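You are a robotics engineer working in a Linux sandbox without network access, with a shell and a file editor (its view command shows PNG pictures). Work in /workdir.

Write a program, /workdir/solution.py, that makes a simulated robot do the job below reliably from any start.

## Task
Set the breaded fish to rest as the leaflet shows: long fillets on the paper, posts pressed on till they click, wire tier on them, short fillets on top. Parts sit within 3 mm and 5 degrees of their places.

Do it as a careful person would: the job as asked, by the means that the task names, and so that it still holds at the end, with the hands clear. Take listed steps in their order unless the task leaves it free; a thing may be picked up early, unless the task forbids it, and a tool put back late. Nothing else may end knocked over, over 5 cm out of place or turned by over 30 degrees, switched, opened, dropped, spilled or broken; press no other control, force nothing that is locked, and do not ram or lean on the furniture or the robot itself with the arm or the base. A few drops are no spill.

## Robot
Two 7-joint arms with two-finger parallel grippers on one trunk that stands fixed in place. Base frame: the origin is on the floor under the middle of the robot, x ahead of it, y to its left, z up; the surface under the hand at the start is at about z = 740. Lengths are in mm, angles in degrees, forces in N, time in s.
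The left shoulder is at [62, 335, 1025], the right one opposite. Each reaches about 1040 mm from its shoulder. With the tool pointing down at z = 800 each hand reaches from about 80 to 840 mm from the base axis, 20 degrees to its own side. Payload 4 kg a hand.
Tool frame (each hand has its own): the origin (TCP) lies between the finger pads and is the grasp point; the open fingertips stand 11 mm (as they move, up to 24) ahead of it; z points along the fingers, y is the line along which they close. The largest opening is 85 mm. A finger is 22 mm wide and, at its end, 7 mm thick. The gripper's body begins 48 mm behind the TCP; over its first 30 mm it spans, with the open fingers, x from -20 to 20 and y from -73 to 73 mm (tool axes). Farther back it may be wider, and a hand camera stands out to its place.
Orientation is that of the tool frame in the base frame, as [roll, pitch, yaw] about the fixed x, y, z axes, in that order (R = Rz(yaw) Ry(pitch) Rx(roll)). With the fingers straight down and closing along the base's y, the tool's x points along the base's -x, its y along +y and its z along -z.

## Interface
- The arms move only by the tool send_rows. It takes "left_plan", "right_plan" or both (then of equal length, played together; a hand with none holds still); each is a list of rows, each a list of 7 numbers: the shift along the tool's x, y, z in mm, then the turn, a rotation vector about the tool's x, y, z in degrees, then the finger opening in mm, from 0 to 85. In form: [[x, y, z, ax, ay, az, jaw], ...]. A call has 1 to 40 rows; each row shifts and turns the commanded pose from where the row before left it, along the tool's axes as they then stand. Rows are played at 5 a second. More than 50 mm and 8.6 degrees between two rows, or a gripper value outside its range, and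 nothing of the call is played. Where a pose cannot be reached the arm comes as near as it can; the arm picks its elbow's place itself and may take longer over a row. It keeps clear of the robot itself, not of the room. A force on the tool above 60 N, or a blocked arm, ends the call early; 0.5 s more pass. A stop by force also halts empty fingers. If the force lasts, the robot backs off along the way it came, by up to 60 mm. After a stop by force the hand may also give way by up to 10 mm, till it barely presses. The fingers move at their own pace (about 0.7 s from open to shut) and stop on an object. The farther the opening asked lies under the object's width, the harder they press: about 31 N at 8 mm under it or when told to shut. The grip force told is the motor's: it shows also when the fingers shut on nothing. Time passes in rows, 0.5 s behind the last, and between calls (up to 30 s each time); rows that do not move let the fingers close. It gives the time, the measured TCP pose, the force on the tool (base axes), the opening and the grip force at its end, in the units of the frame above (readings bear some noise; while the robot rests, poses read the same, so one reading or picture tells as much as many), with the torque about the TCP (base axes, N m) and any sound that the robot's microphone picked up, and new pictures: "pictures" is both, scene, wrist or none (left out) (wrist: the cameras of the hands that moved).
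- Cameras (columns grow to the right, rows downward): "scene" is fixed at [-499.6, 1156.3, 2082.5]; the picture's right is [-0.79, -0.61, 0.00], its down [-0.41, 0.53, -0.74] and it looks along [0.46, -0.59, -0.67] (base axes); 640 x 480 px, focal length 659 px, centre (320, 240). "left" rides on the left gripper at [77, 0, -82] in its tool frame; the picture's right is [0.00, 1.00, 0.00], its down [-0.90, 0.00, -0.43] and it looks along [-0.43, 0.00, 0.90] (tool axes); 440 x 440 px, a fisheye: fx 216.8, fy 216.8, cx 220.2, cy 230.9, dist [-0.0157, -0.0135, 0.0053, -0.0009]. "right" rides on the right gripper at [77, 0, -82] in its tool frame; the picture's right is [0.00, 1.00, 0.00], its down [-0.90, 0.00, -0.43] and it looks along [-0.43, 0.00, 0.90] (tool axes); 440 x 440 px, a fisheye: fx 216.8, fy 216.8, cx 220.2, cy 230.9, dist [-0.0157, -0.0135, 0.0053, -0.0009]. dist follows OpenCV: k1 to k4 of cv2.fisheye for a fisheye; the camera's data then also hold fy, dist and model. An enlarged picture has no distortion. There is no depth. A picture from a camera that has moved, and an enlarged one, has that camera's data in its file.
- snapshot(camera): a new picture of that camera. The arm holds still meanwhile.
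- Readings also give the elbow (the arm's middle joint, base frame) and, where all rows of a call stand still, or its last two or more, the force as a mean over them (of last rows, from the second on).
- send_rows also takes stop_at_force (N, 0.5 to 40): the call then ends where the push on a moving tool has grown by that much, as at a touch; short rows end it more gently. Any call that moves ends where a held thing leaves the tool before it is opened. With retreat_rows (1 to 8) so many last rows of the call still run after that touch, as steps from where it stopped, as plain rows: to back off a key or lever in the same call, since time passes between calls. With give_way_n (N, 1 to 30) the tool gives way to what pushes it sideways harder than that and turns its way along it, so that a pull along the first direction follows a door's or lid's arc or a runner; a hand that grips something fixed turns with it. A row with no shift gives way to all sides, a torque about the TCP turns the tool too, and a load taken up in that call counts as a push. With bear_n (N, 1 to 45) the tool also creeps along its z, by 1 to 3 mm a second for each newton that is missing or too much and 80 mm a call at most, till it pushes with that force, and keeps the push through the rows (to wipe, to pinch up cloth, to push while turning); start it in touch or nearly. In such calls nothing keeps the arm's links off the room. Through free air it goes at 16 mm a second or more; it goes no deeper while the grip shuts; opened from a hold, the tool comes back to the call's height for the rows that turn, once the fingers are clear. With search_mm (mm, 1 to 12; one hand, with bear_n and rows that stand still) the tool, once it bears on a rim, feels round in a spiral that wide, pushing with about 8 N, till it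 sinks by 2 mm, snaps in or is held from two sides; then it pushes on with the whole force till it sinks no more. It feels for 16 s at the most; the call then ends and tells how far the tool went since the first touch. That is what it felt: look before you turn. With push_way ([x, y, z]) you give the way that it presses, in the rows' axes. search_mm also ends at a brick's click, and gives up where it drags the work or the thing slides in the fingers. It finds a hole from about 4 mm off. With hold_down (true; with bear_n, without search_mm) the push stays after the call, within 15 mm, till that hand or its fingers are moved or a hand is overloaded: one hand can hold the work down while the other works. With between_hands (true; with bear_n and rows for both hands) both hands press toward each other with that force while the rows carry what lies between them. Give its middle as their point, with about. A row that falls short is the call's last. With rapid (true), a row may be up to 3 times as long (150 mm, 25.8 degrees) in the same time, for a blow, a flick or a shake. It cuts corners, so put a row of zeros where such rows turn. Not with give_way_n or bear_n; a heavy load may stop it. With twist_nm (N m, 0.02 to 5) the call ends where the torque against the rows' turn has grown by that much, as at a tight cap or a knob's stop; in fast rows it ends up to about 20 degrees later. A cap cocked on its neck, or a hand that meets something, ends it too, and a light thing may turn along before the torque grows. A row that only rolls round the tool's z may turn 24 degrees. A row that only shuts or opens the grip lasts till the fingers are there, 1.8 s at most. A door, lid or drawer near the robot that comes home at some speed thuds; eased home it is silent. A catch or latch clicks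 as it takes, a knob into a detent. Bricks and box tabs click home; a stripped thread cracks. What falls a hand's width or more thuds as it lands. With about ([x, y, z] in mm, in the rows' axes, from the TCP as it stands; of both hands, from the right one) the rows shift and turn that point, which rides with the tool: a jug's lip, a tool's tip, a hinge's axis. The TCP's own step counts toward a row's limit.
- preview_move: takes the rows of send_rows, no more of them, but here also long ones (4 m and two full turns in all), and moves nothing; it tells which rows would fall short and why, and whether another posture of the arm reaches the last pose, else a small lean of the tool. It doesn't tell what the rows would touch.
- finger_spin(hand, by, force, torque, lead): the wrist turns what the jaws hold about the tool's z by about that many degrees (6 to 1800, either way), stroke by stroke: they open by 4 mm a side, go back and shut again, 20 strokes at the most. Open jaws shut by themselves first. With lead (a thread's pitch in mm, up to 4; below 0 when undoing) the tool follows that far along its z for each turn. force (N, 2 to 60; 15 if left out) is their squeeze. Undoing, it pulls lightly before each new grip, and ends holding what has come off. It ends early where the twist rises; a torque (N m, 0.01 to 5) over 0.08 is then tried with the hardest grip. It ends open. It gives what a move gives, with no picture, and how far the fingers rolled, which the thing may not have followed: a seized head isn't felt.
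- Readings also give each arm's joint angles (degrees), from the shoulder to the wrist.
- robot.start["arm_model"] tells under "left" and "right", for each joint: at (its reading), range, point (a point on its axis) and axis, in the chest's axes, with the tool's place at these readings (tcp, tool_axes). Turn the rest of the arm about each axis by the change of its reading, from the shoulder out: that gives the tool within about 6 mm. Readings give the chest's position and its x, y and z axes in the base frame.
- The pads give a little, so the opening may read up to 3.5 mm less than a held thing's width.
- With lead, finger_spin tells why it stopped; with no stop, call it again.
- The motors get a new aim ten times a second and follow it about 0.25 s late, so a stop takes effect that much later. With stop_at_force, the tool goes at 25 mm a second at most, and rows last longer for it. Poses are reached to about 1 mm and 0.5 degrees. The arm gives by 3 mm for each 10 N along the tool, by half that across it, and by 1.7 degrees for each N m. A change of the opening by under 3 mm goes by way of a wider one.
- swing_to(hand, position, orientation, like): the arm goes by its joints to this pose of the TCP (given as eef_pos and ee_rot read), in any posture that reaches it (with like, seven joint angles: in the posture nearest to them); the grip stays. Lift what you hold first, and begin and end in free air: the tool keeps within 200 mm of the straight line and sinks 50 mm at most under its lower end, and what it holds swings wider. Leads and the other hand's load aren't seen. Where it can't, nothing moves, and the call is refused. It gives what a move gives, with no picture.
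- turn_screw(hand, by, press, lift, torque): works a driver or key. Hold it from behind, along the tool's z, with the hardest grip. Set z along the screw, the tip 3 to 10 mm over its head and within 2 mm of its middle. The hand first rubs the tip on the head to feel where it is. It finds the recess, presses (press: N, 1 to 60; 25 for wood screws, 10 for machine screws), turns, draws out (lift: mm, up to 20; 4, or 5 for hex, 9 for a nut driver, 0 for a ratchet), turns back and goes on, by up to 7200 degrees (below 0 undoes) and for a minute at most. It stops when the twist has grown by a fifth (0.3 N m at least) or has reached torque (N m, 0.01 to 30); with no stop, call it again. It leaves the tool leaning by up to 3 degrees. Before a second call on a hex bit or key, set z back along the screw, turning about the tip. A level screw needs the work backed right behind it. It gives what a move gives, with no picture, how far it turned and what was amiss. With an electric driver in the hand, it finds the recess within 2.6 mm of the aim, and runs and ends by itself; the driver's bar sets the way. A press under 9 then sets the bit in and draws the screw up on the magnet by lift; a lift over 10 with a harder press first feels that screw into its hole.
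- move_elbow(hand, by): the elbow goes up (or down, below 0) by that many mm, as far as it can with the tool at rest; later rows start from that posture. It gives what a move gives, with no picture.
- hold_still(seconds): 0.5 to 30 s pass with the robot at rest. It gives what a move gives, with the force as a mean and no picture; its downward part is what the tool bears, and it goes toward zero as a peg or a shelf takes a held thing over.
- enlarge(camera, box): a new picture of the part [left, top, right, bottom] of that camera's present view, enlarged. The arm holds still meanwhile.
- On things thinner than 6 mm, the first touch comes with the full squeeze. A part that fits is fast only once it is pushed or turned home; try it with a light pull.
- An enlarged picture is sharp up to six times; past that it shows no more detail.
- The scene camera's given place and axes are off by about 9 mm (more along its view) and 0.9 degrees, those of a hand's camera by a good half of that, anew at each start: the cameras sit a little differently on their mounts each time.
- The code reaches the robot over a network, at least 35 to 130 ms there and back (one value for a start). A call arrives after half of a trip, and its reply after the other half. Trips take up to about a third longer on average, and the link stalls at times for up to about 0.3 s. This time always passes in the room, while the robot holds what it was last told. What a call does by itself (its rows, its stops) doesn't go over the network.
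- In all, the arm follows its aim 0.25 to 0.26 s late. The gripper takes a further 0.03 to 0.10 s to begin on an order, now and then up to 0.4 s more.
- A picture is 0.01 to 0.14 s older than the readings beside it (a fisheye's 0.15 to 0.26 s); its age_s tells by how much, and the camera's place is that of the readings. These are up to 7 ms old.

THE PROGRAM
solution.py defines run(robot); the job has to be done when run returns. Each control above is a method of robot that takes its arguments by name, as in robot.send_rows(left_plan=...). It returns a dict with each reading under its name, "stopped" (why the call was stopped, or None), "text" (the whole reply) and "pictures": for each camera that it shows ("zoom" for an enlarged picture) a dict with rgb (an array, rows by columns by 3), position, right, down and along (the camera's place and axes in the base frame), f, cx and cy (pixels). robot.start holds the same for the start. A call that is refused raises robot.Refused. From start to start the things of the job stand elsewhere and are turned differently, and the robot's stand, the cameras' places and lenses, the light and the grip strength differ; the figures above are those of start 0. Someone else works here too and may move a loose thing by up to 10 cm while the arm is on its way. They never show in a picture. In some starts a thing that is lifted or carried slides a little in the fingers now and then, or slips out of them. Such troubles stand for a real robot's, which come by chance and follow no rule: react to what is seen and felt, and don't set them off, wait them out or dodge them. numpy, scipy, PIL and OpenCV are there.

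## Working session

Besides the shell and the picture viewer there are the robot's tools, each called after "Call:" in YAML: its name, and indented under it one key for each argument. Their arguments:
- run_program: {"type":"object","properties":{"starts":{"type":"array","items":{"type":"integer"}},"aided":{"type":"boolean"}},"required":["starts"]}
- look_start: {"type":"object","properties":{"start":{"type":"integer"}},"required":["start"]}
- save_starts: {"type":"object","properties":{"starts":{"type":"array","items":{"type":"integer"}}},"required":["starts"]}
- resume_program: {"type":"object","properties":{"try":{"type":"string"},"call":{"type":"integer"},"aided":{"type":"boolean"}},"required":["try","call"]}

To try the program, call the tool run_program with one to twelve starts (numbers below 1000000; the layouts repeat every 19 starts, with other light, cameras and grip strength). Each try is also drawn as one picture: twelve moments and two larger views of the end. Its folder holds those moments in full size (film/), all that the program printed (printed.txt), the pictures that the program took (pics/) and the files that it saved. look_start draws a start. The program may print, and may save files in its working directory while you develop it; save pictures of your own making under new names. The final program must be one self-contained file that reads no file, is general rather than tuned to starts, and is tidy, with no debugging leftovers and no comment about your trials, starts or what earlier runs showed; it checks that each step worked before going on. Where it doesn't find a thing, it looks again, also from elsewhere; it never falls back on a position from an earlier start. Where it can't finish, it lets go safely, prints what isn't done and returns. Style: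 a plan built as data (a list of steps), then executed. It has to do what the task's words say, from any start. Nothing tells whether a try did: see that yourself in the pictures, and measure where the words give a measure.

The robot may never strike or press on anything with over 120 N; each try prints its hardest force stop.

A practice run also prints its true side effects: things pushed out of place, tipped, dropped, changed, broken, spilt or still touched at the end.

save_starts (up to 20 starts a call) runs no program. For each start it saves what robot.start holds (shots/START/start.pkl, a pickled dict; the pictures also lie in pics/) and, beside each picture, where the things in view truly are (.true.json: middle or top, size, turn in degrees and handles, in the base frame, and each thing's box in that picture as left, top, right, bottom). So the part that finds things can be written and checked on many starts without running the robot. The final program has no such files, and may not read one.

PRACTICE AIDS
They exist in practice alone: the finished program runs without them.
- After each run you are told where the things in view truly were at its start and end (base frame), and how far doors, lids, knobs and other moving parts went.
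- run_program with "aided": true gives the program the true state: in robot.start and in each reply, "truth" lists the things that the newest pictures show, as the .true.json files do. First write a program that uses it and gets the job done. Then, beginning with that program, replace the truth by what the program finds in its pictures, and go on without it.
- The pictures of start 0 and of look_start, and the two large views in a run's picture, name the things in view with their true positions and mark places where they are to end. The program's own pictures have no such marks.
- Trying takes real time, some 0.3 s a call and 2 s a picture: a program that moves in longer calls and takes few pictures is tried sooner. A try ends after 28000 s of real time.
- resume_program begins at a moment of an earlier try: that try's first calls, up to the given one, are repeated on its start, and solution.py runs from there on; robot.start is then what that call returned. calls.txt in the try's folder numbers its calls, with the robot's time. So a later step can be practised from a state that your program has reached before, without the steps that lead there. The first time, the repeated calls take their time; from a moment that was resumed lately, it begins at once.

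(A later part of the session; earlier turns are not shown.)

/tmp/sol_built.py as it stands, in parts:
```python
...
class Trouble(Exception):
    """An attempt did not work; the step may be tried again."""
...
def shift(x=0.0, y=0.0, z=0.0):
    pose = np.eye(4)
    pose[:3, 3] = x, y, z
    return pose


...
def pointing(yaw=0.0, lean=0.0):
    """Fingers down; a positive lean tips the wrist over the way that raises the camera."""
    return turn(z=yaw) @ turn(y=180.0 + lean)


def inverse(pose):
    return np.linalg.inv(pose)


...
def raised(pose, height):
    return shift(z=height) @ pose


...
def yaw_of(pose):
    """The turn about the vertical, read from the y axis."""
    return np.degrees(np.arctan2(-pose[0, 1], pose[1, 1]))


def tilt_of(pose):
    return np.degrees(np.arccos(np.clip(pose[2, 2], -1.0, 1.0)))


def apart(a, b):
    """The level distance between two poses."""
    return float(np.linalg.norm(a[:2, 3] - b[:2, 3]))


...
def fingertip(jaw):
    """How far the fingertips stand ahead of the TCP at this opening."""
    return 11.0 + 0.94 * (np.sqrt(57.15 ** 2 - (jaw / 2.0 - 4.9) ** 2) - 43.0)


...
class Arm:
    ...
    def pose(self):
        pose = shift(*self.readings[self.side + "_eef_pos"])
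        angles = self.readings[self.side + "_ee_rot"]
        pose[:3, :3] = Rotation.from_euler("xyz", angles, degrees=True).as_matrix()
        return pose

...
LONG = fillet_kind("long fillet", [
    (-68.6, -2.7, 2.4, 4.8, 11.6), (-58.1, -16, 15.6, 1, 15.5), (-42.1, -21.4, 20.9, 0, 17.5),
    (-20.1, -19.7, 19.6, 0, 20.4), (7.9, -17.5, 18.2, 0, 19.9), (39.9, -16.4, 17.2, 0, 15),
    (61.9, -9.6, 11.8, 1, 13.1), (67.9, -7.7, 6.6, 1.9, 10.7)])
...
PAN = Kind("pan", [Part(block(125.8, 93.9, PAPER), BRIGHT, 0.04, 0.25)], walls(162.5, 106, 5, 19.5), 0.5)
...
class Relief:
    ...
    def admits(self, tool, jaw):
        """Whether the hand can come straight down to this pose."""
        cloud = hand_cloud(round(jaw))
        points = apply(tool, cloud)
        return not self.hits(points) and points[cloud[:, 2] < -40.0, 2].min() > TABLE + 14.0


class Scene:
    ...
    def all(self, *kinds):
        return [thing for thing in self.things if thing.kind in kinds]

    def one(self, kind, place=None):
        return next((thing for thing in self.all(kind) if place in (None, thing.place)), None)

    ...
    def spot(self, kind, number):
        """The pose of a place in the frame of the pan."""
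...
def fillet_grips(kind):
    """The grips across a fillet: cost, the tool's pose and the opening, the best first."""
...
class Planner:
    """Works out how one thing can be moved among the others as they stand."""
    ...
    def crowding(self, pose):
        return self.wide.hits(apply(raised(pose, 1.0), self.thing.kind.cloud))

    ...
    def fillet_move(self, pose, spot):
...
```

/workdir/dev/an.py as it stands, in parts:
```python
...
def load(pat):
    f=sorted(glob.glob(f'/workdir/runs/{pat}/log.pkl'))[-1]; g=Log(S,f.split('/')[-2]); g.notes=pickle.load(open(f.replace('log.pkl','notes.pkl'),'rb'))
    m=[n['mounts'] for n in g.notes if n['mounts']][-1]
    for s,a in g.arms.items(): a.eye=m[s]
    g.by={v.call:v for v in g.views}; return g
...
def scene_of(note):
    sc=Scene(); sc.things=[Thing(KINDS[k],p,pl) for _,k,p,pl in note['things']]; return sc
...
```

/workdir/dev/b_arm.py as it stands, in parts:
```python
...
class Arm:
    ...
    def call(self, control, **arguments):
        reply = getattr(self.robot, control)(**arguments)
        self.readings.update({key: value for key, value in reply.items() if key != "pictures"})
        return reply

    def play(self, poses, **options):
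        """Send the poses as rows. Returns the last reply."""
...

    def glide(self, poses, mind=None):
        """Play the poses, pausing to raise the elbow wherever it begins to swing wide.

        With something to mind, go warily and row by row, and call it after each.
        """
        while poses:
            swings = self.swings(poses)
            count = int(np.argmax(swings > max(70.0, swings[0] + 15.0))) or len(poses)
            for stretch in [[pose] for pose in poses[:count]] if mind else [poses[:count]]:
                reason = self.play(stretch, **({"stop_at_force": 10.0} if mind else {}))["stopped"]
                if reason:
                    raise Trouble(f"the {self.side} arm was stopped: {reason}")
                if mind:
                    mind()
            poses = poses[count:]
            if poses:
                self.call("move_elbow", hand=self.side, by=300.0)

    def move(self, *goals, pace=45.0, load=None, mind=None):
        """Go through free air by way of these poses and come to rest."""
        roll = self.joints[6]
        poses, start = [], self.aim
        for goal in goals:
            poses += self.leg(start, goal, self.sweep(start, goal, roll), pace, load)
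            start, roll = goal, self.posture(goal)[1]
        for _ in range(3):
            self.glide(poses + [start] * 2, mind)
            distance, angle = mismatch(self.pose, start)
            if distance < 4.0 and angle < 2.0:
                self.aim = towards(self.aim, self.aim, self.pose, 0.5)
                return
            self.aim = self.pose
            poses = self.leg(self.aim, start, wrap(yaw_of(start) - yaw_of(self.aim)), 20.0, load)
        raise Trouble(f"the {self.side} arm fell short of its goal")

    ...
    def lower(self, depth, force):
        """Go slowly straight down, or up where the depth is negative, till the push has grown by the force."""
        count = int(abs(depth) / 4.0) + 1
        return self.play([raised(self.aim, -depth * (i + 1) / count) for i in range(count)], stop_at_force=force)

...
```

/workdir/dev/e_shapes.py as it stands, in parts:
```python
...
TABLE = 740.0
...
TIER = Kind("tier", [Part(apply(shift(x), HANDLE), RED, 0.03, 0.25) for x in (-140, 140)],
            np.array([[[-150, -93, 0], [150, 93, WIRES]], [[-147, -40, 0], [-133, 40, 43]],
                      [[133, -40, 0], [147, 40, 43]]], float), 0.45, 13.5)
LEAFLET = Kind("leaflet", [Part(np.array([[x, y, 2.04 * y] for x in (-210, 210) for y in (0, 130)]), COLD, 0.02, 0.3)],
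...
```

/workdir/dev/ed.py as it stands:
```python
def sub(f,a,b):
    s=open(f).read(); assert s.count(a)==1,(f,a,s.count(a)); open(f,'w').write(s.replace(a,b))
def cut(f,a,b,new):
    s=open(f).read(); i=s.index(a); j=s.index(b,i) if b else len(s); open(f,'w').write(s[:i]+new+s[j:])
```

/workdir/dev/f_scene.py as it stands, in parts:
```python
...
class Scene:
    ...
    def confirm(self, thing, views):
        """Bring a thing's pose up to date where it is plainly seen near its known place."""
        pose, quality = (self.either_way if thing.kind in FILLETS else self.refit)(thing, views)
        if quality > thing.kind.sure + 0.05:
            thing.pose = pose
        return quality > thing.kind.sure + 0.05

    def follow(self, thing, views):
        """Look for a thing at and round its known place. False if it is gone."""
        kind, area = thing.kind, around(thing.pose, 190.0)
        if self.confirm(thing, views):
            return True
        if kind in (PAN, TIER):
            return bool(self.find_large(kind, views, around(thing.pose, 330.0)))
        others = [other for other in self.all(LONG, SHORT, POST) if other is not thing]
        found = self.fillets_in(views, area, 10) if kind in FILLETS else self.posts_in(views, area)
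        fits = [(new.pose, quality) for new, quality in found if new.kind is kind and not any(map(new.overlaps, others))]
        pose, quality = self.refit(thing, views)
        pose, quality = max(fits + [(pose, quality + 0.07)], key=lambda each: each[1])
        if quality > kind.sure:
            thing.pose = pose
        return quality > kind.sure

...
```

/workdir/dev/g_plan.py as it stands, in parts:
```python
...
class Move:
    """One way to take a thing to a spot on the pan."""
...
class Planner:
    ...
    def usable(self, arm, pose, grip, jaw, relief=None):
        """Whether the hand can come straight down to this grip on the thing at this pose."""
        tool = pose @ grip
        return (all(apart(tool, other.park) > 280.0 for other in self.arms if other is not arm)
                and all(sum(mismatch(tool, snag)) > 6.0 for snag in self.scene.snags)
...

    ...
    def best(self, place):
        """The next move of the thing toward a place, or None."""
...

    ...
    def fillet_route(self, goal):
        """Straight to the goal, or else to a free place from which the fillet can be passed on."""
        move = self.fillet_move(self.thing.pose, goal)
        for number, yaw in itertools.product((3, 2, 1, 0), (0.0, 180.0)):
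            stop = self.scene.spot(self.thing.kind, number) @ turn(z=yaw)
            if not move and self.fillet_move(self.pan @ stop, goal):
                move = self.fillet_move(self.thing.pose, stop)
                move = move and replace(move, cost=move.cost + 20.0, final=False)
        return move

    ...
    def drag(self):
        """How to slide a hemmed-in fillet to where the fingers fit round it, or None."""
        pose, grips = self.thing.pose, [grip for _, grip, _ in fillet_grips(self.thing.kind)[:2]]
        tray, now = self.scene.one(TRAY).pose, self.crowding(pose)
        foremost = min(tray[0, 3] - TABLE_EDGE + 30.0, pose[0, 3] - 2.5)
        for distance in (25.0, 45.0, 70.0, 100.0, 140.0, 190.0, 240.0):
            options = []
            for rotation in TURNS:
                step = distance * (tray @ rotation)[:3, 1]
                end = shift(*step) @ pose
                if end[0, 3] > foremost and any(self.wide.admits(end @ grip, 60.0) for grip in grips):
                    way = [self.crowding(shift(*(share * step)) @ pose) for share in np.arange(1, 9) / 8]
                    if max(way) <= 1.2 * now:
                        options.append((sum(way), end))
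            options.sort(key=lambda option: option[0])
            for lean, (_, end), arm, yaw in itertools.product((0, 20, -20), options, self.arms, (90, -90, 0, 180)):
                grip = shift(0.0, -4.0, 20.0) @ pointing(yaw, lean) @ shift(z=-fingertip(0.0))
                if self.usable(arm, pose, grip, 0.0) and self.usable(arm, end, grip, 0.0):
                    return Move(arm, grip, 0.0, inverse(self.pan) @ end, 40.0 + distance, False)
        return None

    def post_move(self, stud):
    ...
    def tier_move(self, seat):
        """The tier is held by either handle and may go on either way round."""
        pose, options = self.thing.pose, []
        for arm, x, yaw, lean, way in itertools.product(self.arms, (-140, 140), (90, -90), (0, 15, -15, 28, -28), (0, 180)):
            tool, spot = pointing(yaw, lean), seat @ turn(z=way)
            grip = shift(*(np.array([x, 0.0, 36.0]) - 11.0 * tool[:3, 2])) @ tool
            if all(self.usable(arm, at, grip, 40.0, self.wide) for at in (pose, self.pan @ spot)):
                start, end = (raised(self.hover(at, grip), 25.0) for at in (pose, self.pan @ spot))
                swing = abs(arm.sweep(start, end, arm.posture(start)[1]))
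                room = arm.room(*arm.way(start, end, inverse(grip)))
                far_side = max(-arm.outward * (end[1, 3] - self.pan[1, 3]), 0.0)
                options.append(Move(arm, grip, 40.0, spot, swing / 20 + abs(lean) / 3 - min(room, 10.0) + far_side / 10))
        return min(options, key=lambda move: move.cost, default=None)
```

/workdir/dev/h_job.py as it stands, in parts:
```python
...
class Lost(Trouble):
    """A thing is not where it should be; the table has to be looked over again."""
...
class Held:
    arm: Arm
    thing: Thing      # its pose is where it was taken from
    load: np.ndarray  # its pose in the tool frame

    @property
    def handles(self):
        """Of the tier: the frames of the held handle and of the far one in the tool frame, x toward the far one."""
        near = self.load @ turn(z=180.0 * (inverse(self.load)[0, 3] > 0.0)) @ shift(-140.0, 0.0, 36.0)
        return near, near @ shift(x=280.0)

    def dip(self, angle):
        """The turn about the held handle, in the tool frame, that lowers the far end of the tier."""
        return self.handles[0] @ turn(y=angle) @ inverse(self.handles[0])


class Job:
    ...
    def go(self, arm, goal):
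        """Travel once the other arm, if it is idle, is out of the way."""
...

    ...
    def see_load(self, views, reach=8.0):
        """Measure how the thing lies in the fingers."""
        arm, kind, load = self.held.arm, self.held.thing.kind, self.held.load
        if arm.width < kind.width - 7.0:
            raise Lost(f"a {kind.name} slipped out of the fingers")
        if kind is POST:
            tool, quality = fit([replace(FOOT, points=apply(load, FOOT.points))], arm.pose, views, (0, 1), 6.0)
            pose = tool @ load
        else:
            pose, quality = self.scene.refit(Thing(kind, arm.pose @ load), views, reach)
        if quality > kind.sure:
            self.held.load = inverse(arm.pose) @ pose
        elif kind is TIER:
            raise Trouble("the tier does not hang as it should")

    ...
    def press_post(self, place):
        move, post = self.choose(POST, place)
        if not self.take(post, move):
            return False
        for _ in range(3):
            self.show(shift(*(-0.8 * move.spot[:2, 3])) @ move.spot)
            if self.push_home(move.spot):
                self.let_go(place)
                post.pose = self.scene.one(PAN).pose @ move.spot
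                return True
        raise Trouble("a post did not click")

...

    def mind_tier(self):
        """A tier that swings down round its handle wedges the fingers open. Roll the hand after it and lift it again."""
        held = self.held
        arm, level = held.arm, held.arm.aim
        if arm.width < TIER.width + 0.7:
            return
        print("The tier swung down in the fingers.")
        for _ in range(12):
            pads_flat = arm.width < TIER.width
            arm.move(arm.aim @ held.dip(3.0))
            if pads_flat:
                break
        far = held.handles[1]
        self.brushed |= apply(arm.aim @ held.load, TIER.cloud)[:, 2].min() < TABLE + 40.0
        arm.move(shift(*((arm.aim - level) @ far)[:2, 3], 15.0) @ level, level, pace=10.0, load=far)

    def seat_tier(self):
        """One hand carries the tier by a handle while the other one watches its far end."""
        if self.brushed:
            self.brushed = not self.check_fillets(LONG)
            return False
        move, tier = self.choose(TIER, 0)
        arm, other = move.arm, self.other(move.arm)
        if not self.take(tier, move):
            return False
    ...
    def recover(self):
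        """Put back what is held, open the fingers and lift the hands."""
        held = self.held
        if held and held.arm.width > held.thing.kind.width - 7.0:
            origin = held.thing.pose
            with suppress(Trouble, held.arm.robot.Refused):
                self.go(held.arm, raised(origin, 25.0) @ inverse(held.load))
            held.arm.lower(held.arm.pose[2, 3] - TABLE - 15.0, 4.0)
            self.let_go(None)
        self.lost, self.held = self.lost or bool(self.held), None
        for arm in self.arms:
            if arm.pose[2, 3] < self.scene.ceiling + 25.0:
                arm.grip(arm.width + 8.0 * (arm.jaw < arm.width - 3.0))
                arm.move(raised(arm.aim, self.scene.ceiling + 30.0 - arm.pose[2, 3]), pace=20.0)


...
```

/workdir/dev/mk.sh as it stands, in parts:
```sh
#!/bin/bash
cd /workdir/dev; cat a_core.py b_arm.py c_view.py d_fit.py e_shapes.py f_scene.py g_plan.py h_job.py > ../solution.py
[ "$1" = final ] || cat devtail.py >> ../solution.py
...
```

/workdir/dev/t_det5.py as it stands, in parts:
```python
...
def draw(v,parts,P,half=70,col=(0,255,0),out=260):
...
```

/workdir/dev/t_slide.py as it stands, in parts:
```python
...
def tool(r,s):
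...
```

```bash
cd /workdir/dev; export OMP_NUM_THREADS=1 OPENBLAS_NUM_THREADS=1; python3 show.py 020_start230 notes 440 620 | cut -c1-330 | head -30; python3 - <<'E'
from an import *
for name in ('020_start230','020_start234'):
    g=load(name)
    n=[n for n in g.notes if n['name']=='choose' and isinstance(n['out'],str)][0]
    sc=scene_of(n); arms=[g.arms['right'],g.arms['left']]; pan=sc.one(PAN).pose
    print(name,n['calls'],n['args'])
    for t in sc.things: print('  ',t.kind.name,t.place,(inverse(pan)@t.pose)[:3,3].round(1),round(yaw_of(inverse(pan)@t.pose)),round(tilt_of(t.pose)))
    for t in sc.all(LONG):
        p=Planner(sc,arms,t); goal=sc.spot(LONG,t.place if t.place is not None else n['args'][1])
        print(t.place,'crowd',p.crowding(pan@goal),'admit',sum(p.tight.admits(t.pose@gr,j) for _,gr,j in fillet_grips(LONG)),sum(p.tight.admits(pan@goal@gr,46) for _,gr,j in fillet_grips(LONG)),p.fillet_move(t.pose,goal) is not None)
E
```

```text
440 t875 let_go [] -> 
442 t877 recover [] -> 
450  side_views ['left'] -> 
454  side_views ['left'] -> 
474  views_round ['left', 4] -> 
474  check_stand err [-28.6  -0.1   0.5] -0.3 calls (450, 474) q 0.69 -0.02 0.01
474  choose ['long fillet', 0] -> raised Lost('the hands cannot get at a long fillet')
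474  lay_fillet ['long fillet', 0] -> raised Lost('the hands cannot get at a long fillet')
474  check_fillets ['long fillet'] -> raised Lost('the hands cannot get at a long fillet')
474  seat_tier [] -> raised Lost('the hands cannot get at a long fillet')
474  recover [] -> 
512  take_stock [('pa', 512, 57), ('le', 754, 0), ('tr', 510, -299), ('lo', 513, 61), ('lo', 513, -59), ('lo', 513, 120), ('lo', 513, 2), ('po', 596, 196), ('po', 430, 197), ('po', 594, -84), ('po', 428, -83), ('ti', 514, 386), ('sh', 422, -402), ('sh', 429, -198), ('sh', 590, -218)]
556  take_stock [('pa', 512, 57), ('le', 754, 1), ('tr', 510, -299), ('lo', 513, 61), ('lo', 513, -59), ('lo', 513, 120), ('lo', 513, 2), ('po', 596, 196), ('po', 430, 197), ('po', 594, -84), ('po', 428, -83), ('ti', 514, 386), ('sh', 421, -401), ('sh', 429, -197), ('sh', 429, -333), ('sh', 590, -218)]
556  find_parts [] -> True
566  side_views ['left'] -> 
566  check_stand err [-28.6  -0.1   0.5] -0.3 calls (566, 566) q 0.80 0.90 0.42
566  choose ['long fillet', 0] -> raised Lost('the hands cannot get at a long fillet')
566  lay_fillet ['long fillet', 0] -> raised Lost('the hands cannot get at a long fillet')
566  check_fillets ['long fillet'] -> raised Lost('the hands cannot get at a long fillet')
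566  seat_tier [] -> raised Lost('the hands cannot get at a long fillet')
566  recover [] -> 
602  take_stock [('pa', 512, 57), ('le', 754, 0), ('tr', 510, -299), ('lo', 513, 60), ('lo', 513, -59), ('lo', 513, 120), ('lo', 512, 1), ('po', 596, 196), ('po', 430, 197), ('po', 594, -84), ('po', 428, -83), ('ti', 513, 386), ('sh', 421, -402), ('sh', 429, -199), ('sh', 590, -219)]
020_start230 (474, 474) ['long fillet', 0]
   pan None [ 0. -0.  0.] 0 0
   leaflet None [ 53.7 243.2   0. ] -9 0
   tray None [355.7  -0.3   0. ] 0 0
   short fillet None [459. -88.  12.] -176 0
   short fillet None [255.5 -81.7  12. ] 3 0
   short fillet None [391.4 -81.   12. ] -2 0
   long fillet 0 [-4.1  0.8  6.4] 0 0
   long fillet 1 [115.2   1.2   6.4] -1 0
   long fillet 2 [-63.7   1.    6.4] 0 0
   long fillet 3 [54.9  0.8  6.4] 0 0
   short fillet None [274.7  79.1  12. ] 1 0
   post 0 [-140.   83.    7.] 90 0
   post 1 [-140.  -83.    7.] 75 0
   post 2 [140.  83.   7.] 75 0
   post 3 [140. -83.   7.] 75 0
   tier None [-297.8   -8.9  -20. ] -25 5
0 crowd 873 admit 38 0 False
1 crowd 1390 admit 41 0 False
2 crowd 1372 admit 56 0 False
3 crowd 905 admit 48 0 False
020_start234 (428, 428) ['long fillet', 2]
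   pan None [-0.  0.  0.] 0 0
   leaflet None [ 21.4 245.3   0. ] 7 0
   tray None [354.3  -5.    0. ] 0 0
   short fillet None [457.6 -92.8  12. ] -176 0
   short fillet None [253.6 -85.9  12. ] 2 0
   short fillet None [389.4 -86.2  12. ] -3 0
   short fillet None [321.5 -94.   12. ] 177 0
   long fillet 0 [-90.    0.    6.4] 0 0
   long fillet 1 [-30.3   0.7   6.4] 0 0
   long fillet 2 [20.1  0.9  6.4] -2 0
   long fillet 3 [90.5  1.2  6.4] 0 0
   post 0 [-140.   83.    7.] 90 0
   post 1 [-140.  -83.    7.] 105 0
   post 2 [140.  83.   7.] 75 0
   post 3 [140. -83.   7.] 45 0
   tier None [-455.6   35.6  -40.4] -19 9
0 crowd 0 admit 37 99 True
1 crowd 0 admit 0 0 False
2 crowd 0 admit 0 150 False
3 crowd 0 admit 108 102 True
```

```bash
cd /workdir/dev; export OMP_NUM_THREADS=1 OPENBLAS_NUM_THREADS=1; python3 - <<'E'
from show import *
g=load('020_start230')
F=[f for m in g.notes if m['name']=='fits' for f in m['out']]
for f in F:
    if 450<=f[0]<=474: print(f[0],f[1],f[2][:3,3].round(),round(f[3],2))
n=[n for n in g.notes if n['name']=='choose' and isinstance(n['out'],str)][0]
cs=sorted({c for f in F if f[0] in (450,454,566) for c in f[1]})[:6]
ims=[draw(g.by[c],[scene_of(n).one(PAN)],1.5,1.3) for c in cs]
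while len(ims)%3: ims.append(ims[0]*0)
cv2.imwrite('/workdir/my/a.png',np.vstack([np.hstack(ims[i:i+3]) for i in range(0,len(ims),3)])[...,::-1])
E
```

```text
450 [444, 450] [512.  56. 740.] 0.69
454 [452, 454] [512.  56. 740.] 0.71
474 [462, 464, 468, 474] [512.  57. 740.] 0.69
474 [444, 450] [520. 134. 746.] -0.02
474 [444, 450] [519. 139. 746.] 0.01
474 [444, 450] [513.   2. 746.] 0.88
474 [444, 450] [512.   1. 746.] 0.48
474 [444, 450] [513.  61. 746.] 0.9
474 [444, 450] [512.  60. 746.] 0.47
474 [450, 444] [513. 120. 746.] 0.9
474 [450, 444] [512. 119. 746.] 0.5
474 [444, 450] [489.  61. 746.] 0.29
474 [444, 450] [493.  61. 746.] 0.1
474 [444] [485.   2. 746.] 0.3
474 [444] [486.   3. 746.] 0.23
474 [444, 450] [502.  32. 746.] -0.06
474 [444, 450] [493.  29. 746.] -0.07
474 [444, 450] [449.  15. 746.] 0.06
474 [444, 450] [451.  16. 746.] 0.14
474 [450, 444] [537. 118. 746.] 0.1
474 [450, 444] [544. 117. 746.] 0.2
474 [450, 444] [489. 121. 746.] 0.28
474 [450, 444] [491. 121. 746.] 0.21
474 [444, 450] [448.  45. 746.] 0.01
474 [444, 450] [451.  45. 746.] 0.07
474 [444, 450] [491.  62. 746.] 0.49
474 [444, 450] [487.  60. 746.] 0.53
474 [444] [488.  -0. 746.] 0.47
474 [444] [490.   0. 746.] 0.41
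474 [444] [454.  11. 746.] 0.24
474 [444] [453.  16. 746.] 0.26
474 [450, 444] [535. 120. 746.] 0.55
474 [450, 444] [530. 121. 746.] 0.41
474 [444, 450] [463.  64. 746.] 0.19
474 [444, 450] [460.  68. 746.] 0.19
474 [450, 444] [492. 118. 746.] 0.48
474 [450, 444] [491. 121. 746.] 0.58
474 [444, 450] [529.  61. 746.] 0.45
474 [444, 450] [522.  59. 746.] 0.4
474 [444] [465.   0. 746.] 0.28
474 [444] [462.   1. 746.] 0.18
474 [444, 450] [535.   2. 746.] 0.59
474 [444, 450] [535.   2. 746.] 0.35
474 [444, 450] [537.  61. 746.] 0.5
474 [444, 450] [529.  61. 746.] 0.22
474 [444, 450] [520. 134. 746.] -0.02
474 [444, 450] [526.  82. 746.] -0.28
474 [444, 450] [522.  76. 746.] -0.07
474 [444, 450] [513.   2. 746.] 0.88
474 [444, 450] [511.   1. 746.] 0.48
474 [444] [513. -59. 746.] 0.91
474 [444] [512. -59. 746.] 0.45
474 [444, 450] [513.  61. 746.] 0.9
474 [444, 450] [512.  60. 746.] 0.47
474 [450, 444] [513. 120. 746.] 0.9
474 [450, 444] [512. 119. 746.] 0.5
474 [444, 450] [489.  61. 746.] 0.29
474 [444, 450] [494.  61. 746.] 0.11
474 [444] [485.   2. 746.] 0.28
474 [444] [486.   3. 746.] 0.22
474 [444] [488. -58. 746.] 0.21
474 [444] [488. -58. 746.] 0.11
474 [444, 450] [450.  15. 746.] 0.07
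474 [444, 450] [451.  17. 746.] 0.14
474 [444] [458. -38. 746.] 0.05
474 [444] [457. -36. 746.] 0.09
474 [444, 450] [502.  32. 746.] -0.05
474 [444, 450] [492.  29. 746.] -0.08
474 [444, 450] [490.  61. 746.] 0.42
474 [444, 450] [487.  60. 746.] 0.53
474 [444] [488.  -0. 746.] 0.47
474 [444] [490.   1. 746.] 0.41
474 [444] [453.  15. 746.] 0.22
474 [444] [454.  14. 746.] 0.26
474 [444] [450. -12. 746.] 0.23
474 [444] [449. -19. 746.] 0.22
474 [444, 450] [535. -59. 746.] 0.56
474 [444, 450] [529. -58. 746.] 0.32
474 [450, 444] [535. 120. 746.] 0.55
474 [450, 444] [530. 121. 746.] 0.41
474 [450, 444] [492. 118. 746.] 0.48
474 [450, 444] [491. 121. 746.] 0.57
474 [444, 450] [463.  64. 746.] 0.18
474 [444, 450] [463.  67. 746.] 0.16
474 [444, 450] [529.  61. 746.] 0.46
474 [444, 450] [522.  59. 746.] 0.42
474 [444] [465.   0. 746.] 0.27
474 [444] [462.   0. 746.] 0.1
474 [444, 450] [526.  82. 746.] -0.28
474 [444, 450] [513.  17. 746.] -0.34
474 [444, 450] [518.  18. 746.] -0.38
474 [444, 450] [513.   2. 746.] 0.88
474 [444, 450] [512.   1. 746.] 0.52
474 [444] [513. -59. 746.] 0.91
474 [444] [512. -59. 746.] 0.42
474 [444, 450] [513.  61. 746.] 0.9
474 [444, 450] [512.  60. 746.] 0.47
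474 [450, 444] [513. 120. 746.] 0.9
474 [450, 444] [512. 119. 746.] 0.5
474 [444, 450] [489.  61. 746.] 0.28
474 [444, 450] [494.  61. 746.] 0.11
474 [444] [485.   2. 746.] 0.28
474 [444] [485.   3. 746.] 0.24
474 [444] [487. -58. 746.] 0.21
474 [444] [486. -57. 746.] 0.15
474 [444, 450] [450.  16. 746.] 0.07
474 [444, 450] [451.  17. 746.] 0.14
474 [444] [449. -41. 746.] 0.08
474 [444] [456. -38. 746.] 0.1
474 [444, 450] [502.  32. 746.] -0.06
474 [444, 450] [492.  29. 746.] -0.07
474 [444, 450] [487.  59. 746.] 0.52
474 [444, 450] [491.  63. 746.] 0.48
474 [444] [488.  -0. 746.] 0.48
474 [444] [490.   1. 746.] 0.42
474 [444] [453.  16. 746.] 0.22
474 [444] [454.  14. 746.] 0.27
474 [444, 450] [535. -59. 746.] 0.56
474 [444, 450] [529. -58. 746.] 0.32
474 [444] [449. -14. 746.] 0.22
474 [444] [449. -19. 746.] 0.22
474 [444, 450] [528.  61. 746.] 0.48
474 [444, 450] [523.  59. 746.] 0.42
474 [450, 444] [492. 118. 746.] 0.49
474 [450, 444] [491. 121. 746.] 0.58
474 [450, 444] [535. 120. 746.] 0.53
474 [450, 444] [530. 121. 746.] 0.41
474 [444, 450] [463.  64. 746.] 0.19
474 [444, 450] [462.  67. 746.] 0.17
474 [444] [465.   0. 746.] 0.27
474 [444] [462.   0. 746.] 0.11
474 [444, 450] [513.  17. 746.] -0.34
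474 [444, 450] [517. -27. 746.] -0.29
474 [444, 450] [514. -27. 746.] -0.33
474 [444, 450] [513.   2. 746.] 0.88
474 [444, 450] [512.   1. 746.] 0.51
474 [444] [513. -59. 746.] 0.91
474 [444] [512. -59. 746.] 0.45
474 [444, 450] [513.  61. 746.] 0.9
474 [444, 450] [512.  60. 746.] 0.47
474 [450, 444] [513. 120. 746.] 0.9
474 [450, 444] [512. 119. 746.] 0.51
474 [444, 450] [489.  61. 746.] 0.28
474 [444, 450] [494.  61. 746.] 0.11
474 [444] [485.   2. 746.] 0.28
474 [444] [485.   3. 746.] 0.24
474 [444] [487. -58. 746.] 0.21
474 [444] [488. -58. 746.] 0.09
474 [444, 450] [449.  15. 746.] 0.06
474 [444, 450] [451.  17. 746.] 0.14
474 [444] [449. -41. 746.] 0.06
474 [444] [456. -38. 746.] 0.1
474 [444, 450] [503.  31. 746.] -0.06
474 [444, 450] [493.  29. 746.] -0.08
474 [444, 450] [487.  59. 746.] 0.52
474 [444, 450] [491.  63. 746.] 0.49
474 [444] [488.  -0. 746.] 0.47
474 [444] [490.   1. 746.] 0.43
474 [444] [453.  16. 746.] 0.22
474 [444] [454.  14. 746.] 0.26
474 [444, 450] [535. -59. 746.] 0.56
474 [444, 450] [529. -58. 746.] 0.32
474 [444] [449. -14. 746.] 0.21
474 [444] [449. -19. 746.] 0.23
474 [450, 444] [492. 118. 746.] 0.48
474 [450, 444] [491. 121. 746.] 0.57
474 [444, 450] [528.  61. 746.] 0.47
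474 [444, 450] [522.  59. 746.] 0.41
474 [450, 444] [535. 120. 746.] 0.53
474 [450, 444] [530. 121. 746.] 0.41
474 [444, 450] [463.  64. 746.] 0.19
474 [444, 450] [462.  67. 746.] 0.16
474 [444] [465.   0. 746.] 0.27
474 [444] [461.   3. 746.] 0.19
474 [444, 450] [517. -27. 746.] -0.29
```

View /workdir/my/a.png

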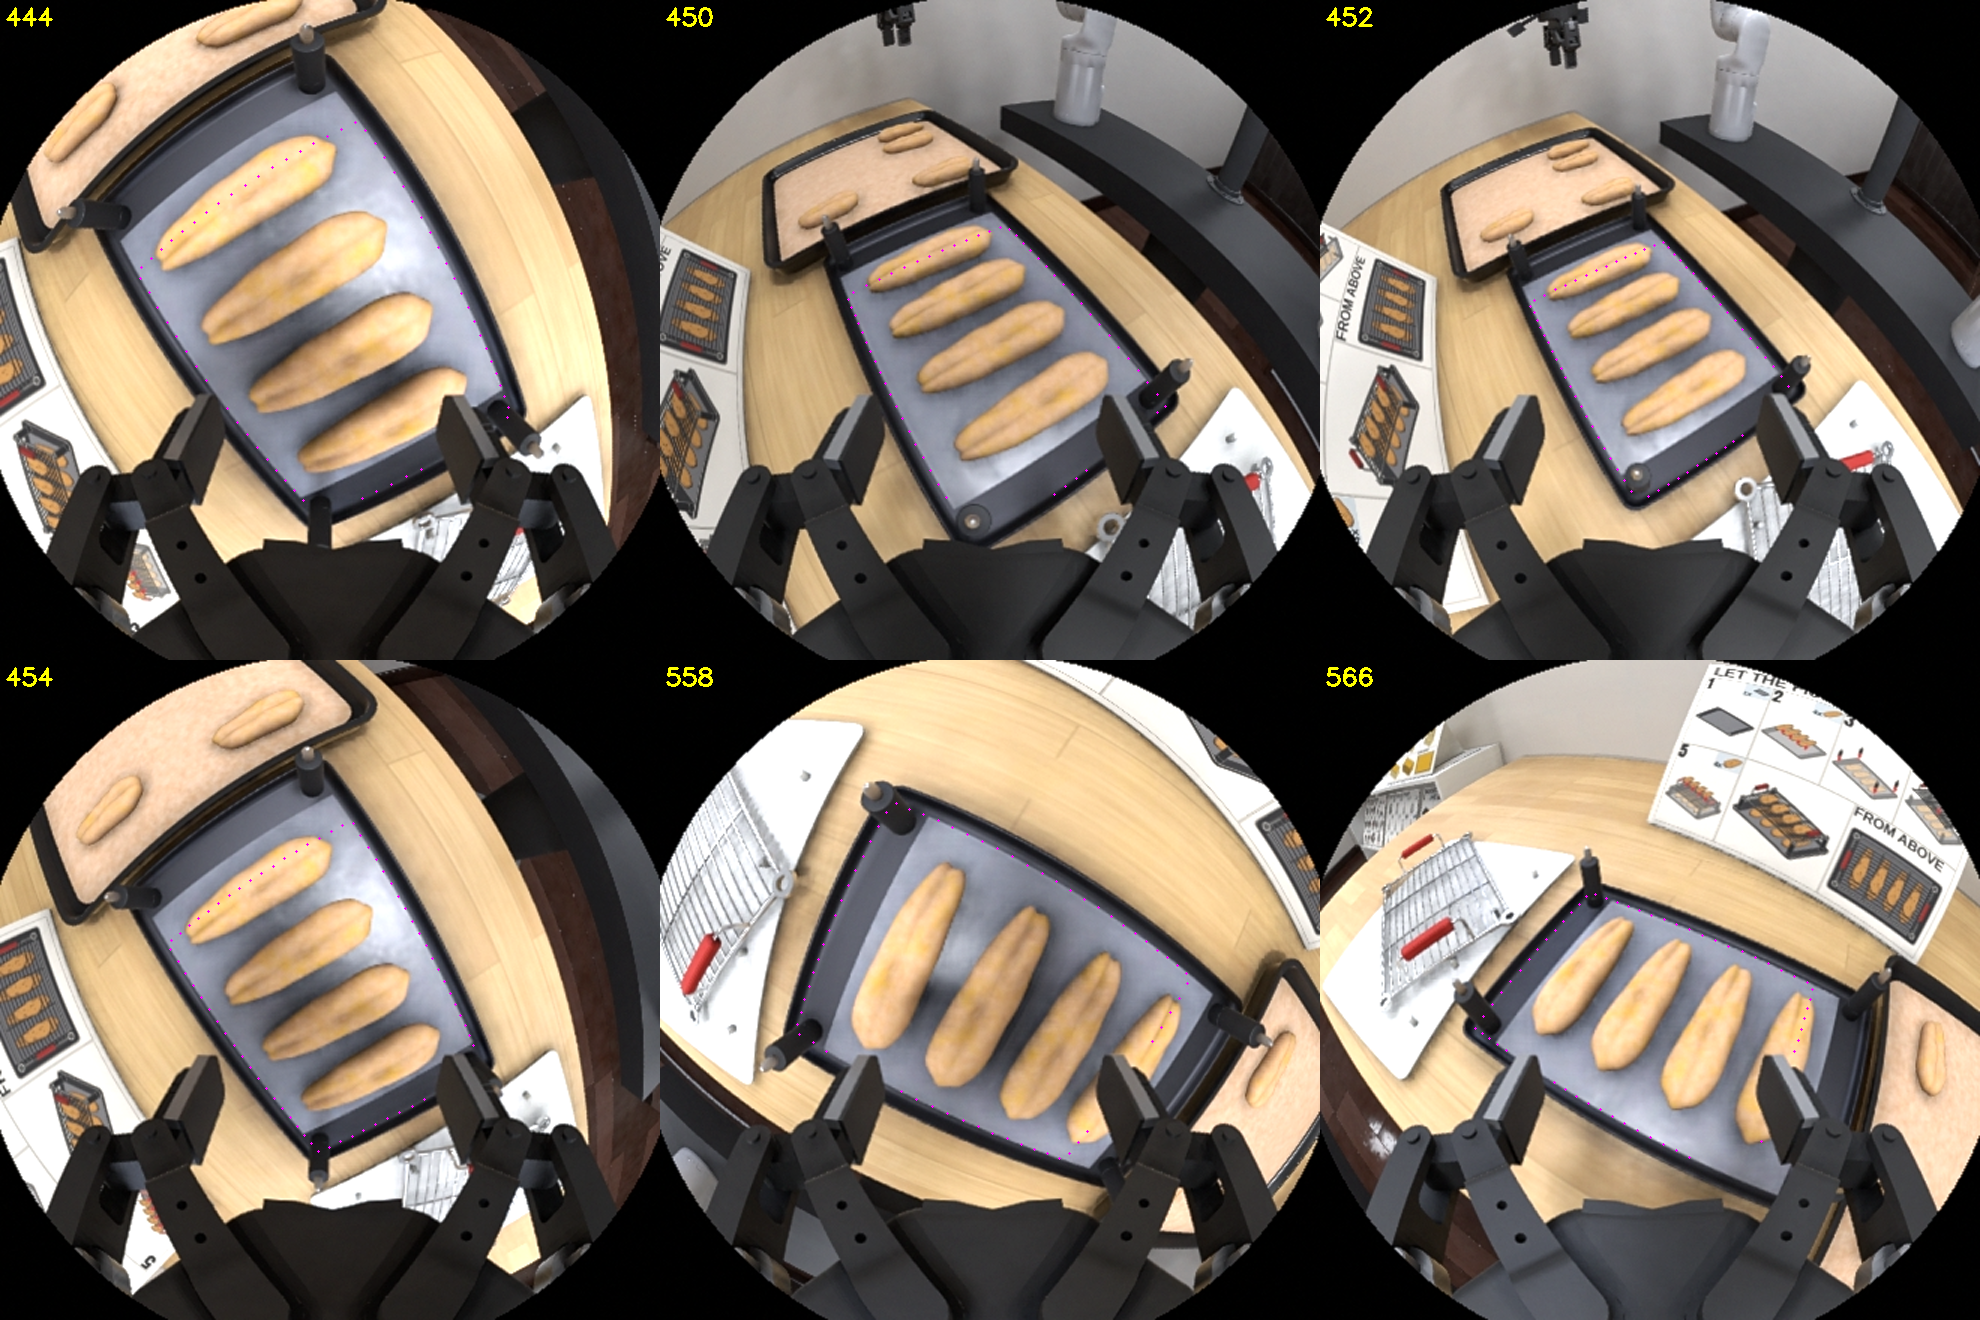

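```bash
cd /workdir/dev; python3 - <<'E'
from ed import *
f='b_arm.py'
sub(f,'''    @property
    def joints(self):''','''    @property
    def torque(self):
        return np.hypot(*self.readings[self.side + "_wrist_torque"][:2])

    @property
    def joints(self):''')
cut(f,'    def glide(self','    def move(self','''    def glide(self, poses, mind=None):
        """Play the poses, pausing to raise the elbow wherever it begins to swing wide.

        With something to mind, go warily, a short stretch at a time, and call it after each.
        """
        length, options = (2, {"stop_at_force": 6.0}) if mind else (len(poses), {})
        while poses:
            swings = self.swings(poses)
            count = int(np.argmax(swings > max(70.0, swings[0] + 15.0))) or len(poses)
            for first in range(0, count, length):
                reason = self.play(poses[first:min(first + length, count)], **options)["stopped"]
                if mind:
                    mind()
                if reason:
                    raise Trouble(f"the {self.side} arm was stopped: {reason}")
            poses = poses[count:]
            if poses:
                self.call("move_elbow", hand=self.side, by=300.0)

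''')
f='e_shapes.py'
sub(f,"0.45, 13.5)","0.45, 13.0)")
f='f_scene.py'
sub(f,'''        if self.confirm(thing, views):
            return True
        if kind in (PAN, TIER):''','''        if kind is not PAN and self.confirm(thing, views):  # the rim of the pan could pass for the edge of its paper
            return True
        if kind in (PAN, TIER):''')
f='g_plan.py'
sub(f,'''            grip = shift(*(np.array([x, 0.0, 36.0]) - 11.0 * tool[:3, 2])) @ tool
''','''            grip = shift(x, 0.0, 36.0) @ tool
''')
sub(f,'''        """Straight to the goal, or else to a free place from which the fillet can be passed on."""
        move = self.fillet_move(self.thing.pose, goal)
''','''        """Straight to the goal, or else to a free place from which the fillet can be passed on."""
        move, step = self.fillet_move(self.thing.pose, goal), (self.pan @ goal - self.thing.pose)[:3, 3]
        if not move and 2.0 < np.linalg.norm(step) < 45.0:
            move = self.slide(shift(*step[:2]) @ self.thing.pose)
''')
sub(f,'''            options.sort(key=lambda option: option[0])
            for lean, (_, end), arm, yaw in itertools.product((0, 20, -20), options, self.arms, (90, -90, 0, 180)):
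                grip = shift(0.0, -4.0, 20.0) @ pointing(yaw, lean) @ shift(z=-fingertip(0.0))
                if self.usable(arm, pose, grip, 0.0) and self.usable(arm, end, grip, 0.0):
                    return Move(arm, grip, 0.0, inverse(self.pan) @ end, 40.0 + distance, False)
        return None
''','''            move = self.slide(*(end for _, end in sorted(options, key=lambda option: option[0])))
            if move:
                return move
        return None

    def slide(self, *ends):
        """How a fingertip on its back can slide the fillet to one of these poses, or None."""
        pose = self.thing.pose
        for lean, end, arm, yaw in itertools.product((0, 20, -20), ends, self.arms, (90, -90, 0, 180)):
            grip = shift(0.0, -4.0, 20.0) @ pointing(yaw, lean) @ shift(z=-fingertip(0.0))
            if self.usable(arm, pose, grip, 0.0) and self.usable(arm, end, grip, 0.0):
                return Move(arm, grip, 0.0, inverse(self.pan) @ end, 40.0 + apart(pose, end), False)
        return None
''')
f='h_job.py'
cut(f,'    def mind_tier','    def seat_tier','''    def mind_tier(self):
        """Where the tier has swung down, roll the hand after it till the pads lie flat, and lift it level again."""
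        held = self.held
        arm, level, far = held.arm, held.arm.aim, held.handles[1] @ shift(z=-36.0)
        for _ in range(3):
            wedged, resting = arm.width > TIER.width + 1.3, arm.torque < 0.25
            if held.gone or not (wedged or resting):
                return
            print("The tier swung down in the fingers.")
            for _ in range(12):
                pads_flat = arm.width < TIER.width + 0.3
                arm.move(arm.aim @ held.dip(3.0))
                if pads_flat:
                    break
            self.brushed |= (arm.aim @ far)[2, 3] < TABLE + 45.0
            backed_off = shift(*(1.3 * ((arm.aim - level) @ far)[:2, 3]), 15.0) @ level
            arm.move(backed_off, level, pace=8.0, load=far)

''')
sub(f,'''    @property
    def handles(self):''','''    @property
    def gone(self):
        return self.arm.width < self.thing.kind.width - 7.0

    @property
    def handles(self):''')
sub(f,'''        if arm.width < kind.width - 7.0:
            raise Lost(f"a {kind.name} slipped''','''        if self.held.gone:
            raise Lost(f"a {kind.name} slipped''')
sub(f,'''        if held and held.arm.width > held.thing.kind.width - 7.0:
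            origin = held.thing.pose
            with suppress(Trouble, held.arm.robot.Refused):
                self.go(held.arm, raised(origin, 25.0) @ inverse(held.load))
            held.arm.lower(''','''        for _ in range(3):
            if held and not held.gone:
                with suppress(Trouble, held.arm.robot.Refused):
                    self.go(held.arm, raised(held.thing.pose, 25.0) @ inverse(held.load))
                    break
        if held and not held.gone:
            held.arm.lower(''')
E
export OMP_NUM_THREADS=1 OPENBLAS_NUM_THREADS=1; python3 - <<'E'
from an import *
g=load('020_start230')
n=[n for n in g.notes if n['name']=='choose' and isinstance(n['out'],str)][0]
for vs in ((452,454),(444,450),(558,566)):
    sc=scene_of(n); V=[g.by[c] for c in vs]; print(sc.follow(sc.one(PAN),V),sc.one(PAN).pose[:3,3])
g=load('020_start234')
n=[n for n in g.notes if n['name']=='choose' and isinstance(n['out'],str)][0]
sc=scene_of(n); arms=[g.arms['right'],g.arms['left']]; m=Planner(sc,arms,sc.one(LONG,2)).best(2); print(m.jaw,m.spot[:3,3],m.cost)
E
timeout 500 python3 t_plan.py
```

```text
True [511.72  27.68 740.  ]
True [511.72  27.76 740.  ]
True [511.91  27.53 740.  ]
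0.0 [30.  -0.   6.4] 49.95733708507584
0 r r r D[0, -25]r | l r r l12 | l swing 11 | r r D[12, 22]r D[0, 25]r | 21
1 l26 r14 r14 rj47a-13 | l l r12 l22 | l swing -106 | l l r14 r | 10
2 r r D[-22, 12]r D[-6, -24]r | l r l r | l swing 41 | r r r NONE | 25
3 r r r r | l l r r | l swing -82 | l r rj52 D[-12, -22]r | 20
4 r14a-17 r14 r rj47 | l l l12 l12 | l swing -8 | l l r r | 10
5 r r r r | l r l l | l swing -85 | r r r D[6, 24]r | 15
6 r14 r r D[0, -45]r | l l l l | l swing 20 | l r r r | 18
7 r14 r r rj47a21 | l r l12 l | l swing 18 | l r r D[0, -45]r | 11
8 l14 l14a24 r14 r14j47 | l l r12 l | l swing -90 | l l r14j52 D[0, 45]l | 24
9 r14 r14 r rj47 | l l r l | l swing 88 | l lj52 r r | 8
10 r14 r r r | l r r22 l | l swing -85 | r14 r rj47 r14a9 | 8
11 r r r D[18, 18]r | l r r l12j34 | l swing 87 | r r r r | 14
12 r r rj52 D[-22, -39]r | l l r l | l swing -62 | r r D[0, -25]r D[6, 24]r | 25
13 r r r r | l l l l | l swing 34 | r r r r | 5
14 l14 ra9 r D[-12, -22]r | r22 l l l | l swing 6 | l14 r14 r14j47a16 D[0, -100]r | 22
15 la-13 r14 ra-13 rj47 | l l l l | l swing -61 | l14a-13 r14a9 r14j47a9 D[25, 0]r | 16
16 r r r r | l l l l | l swing 13 | r r r D[-7, -24]r | 10
17 r rj52 r D[-12, -43]r | r35j36 r r12 l | l swing -62 | l r D[18, 18]r D[0, 140]r | 22
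18 la-13 r r r | l l r r | l swing 48 | l r r r | 4
```

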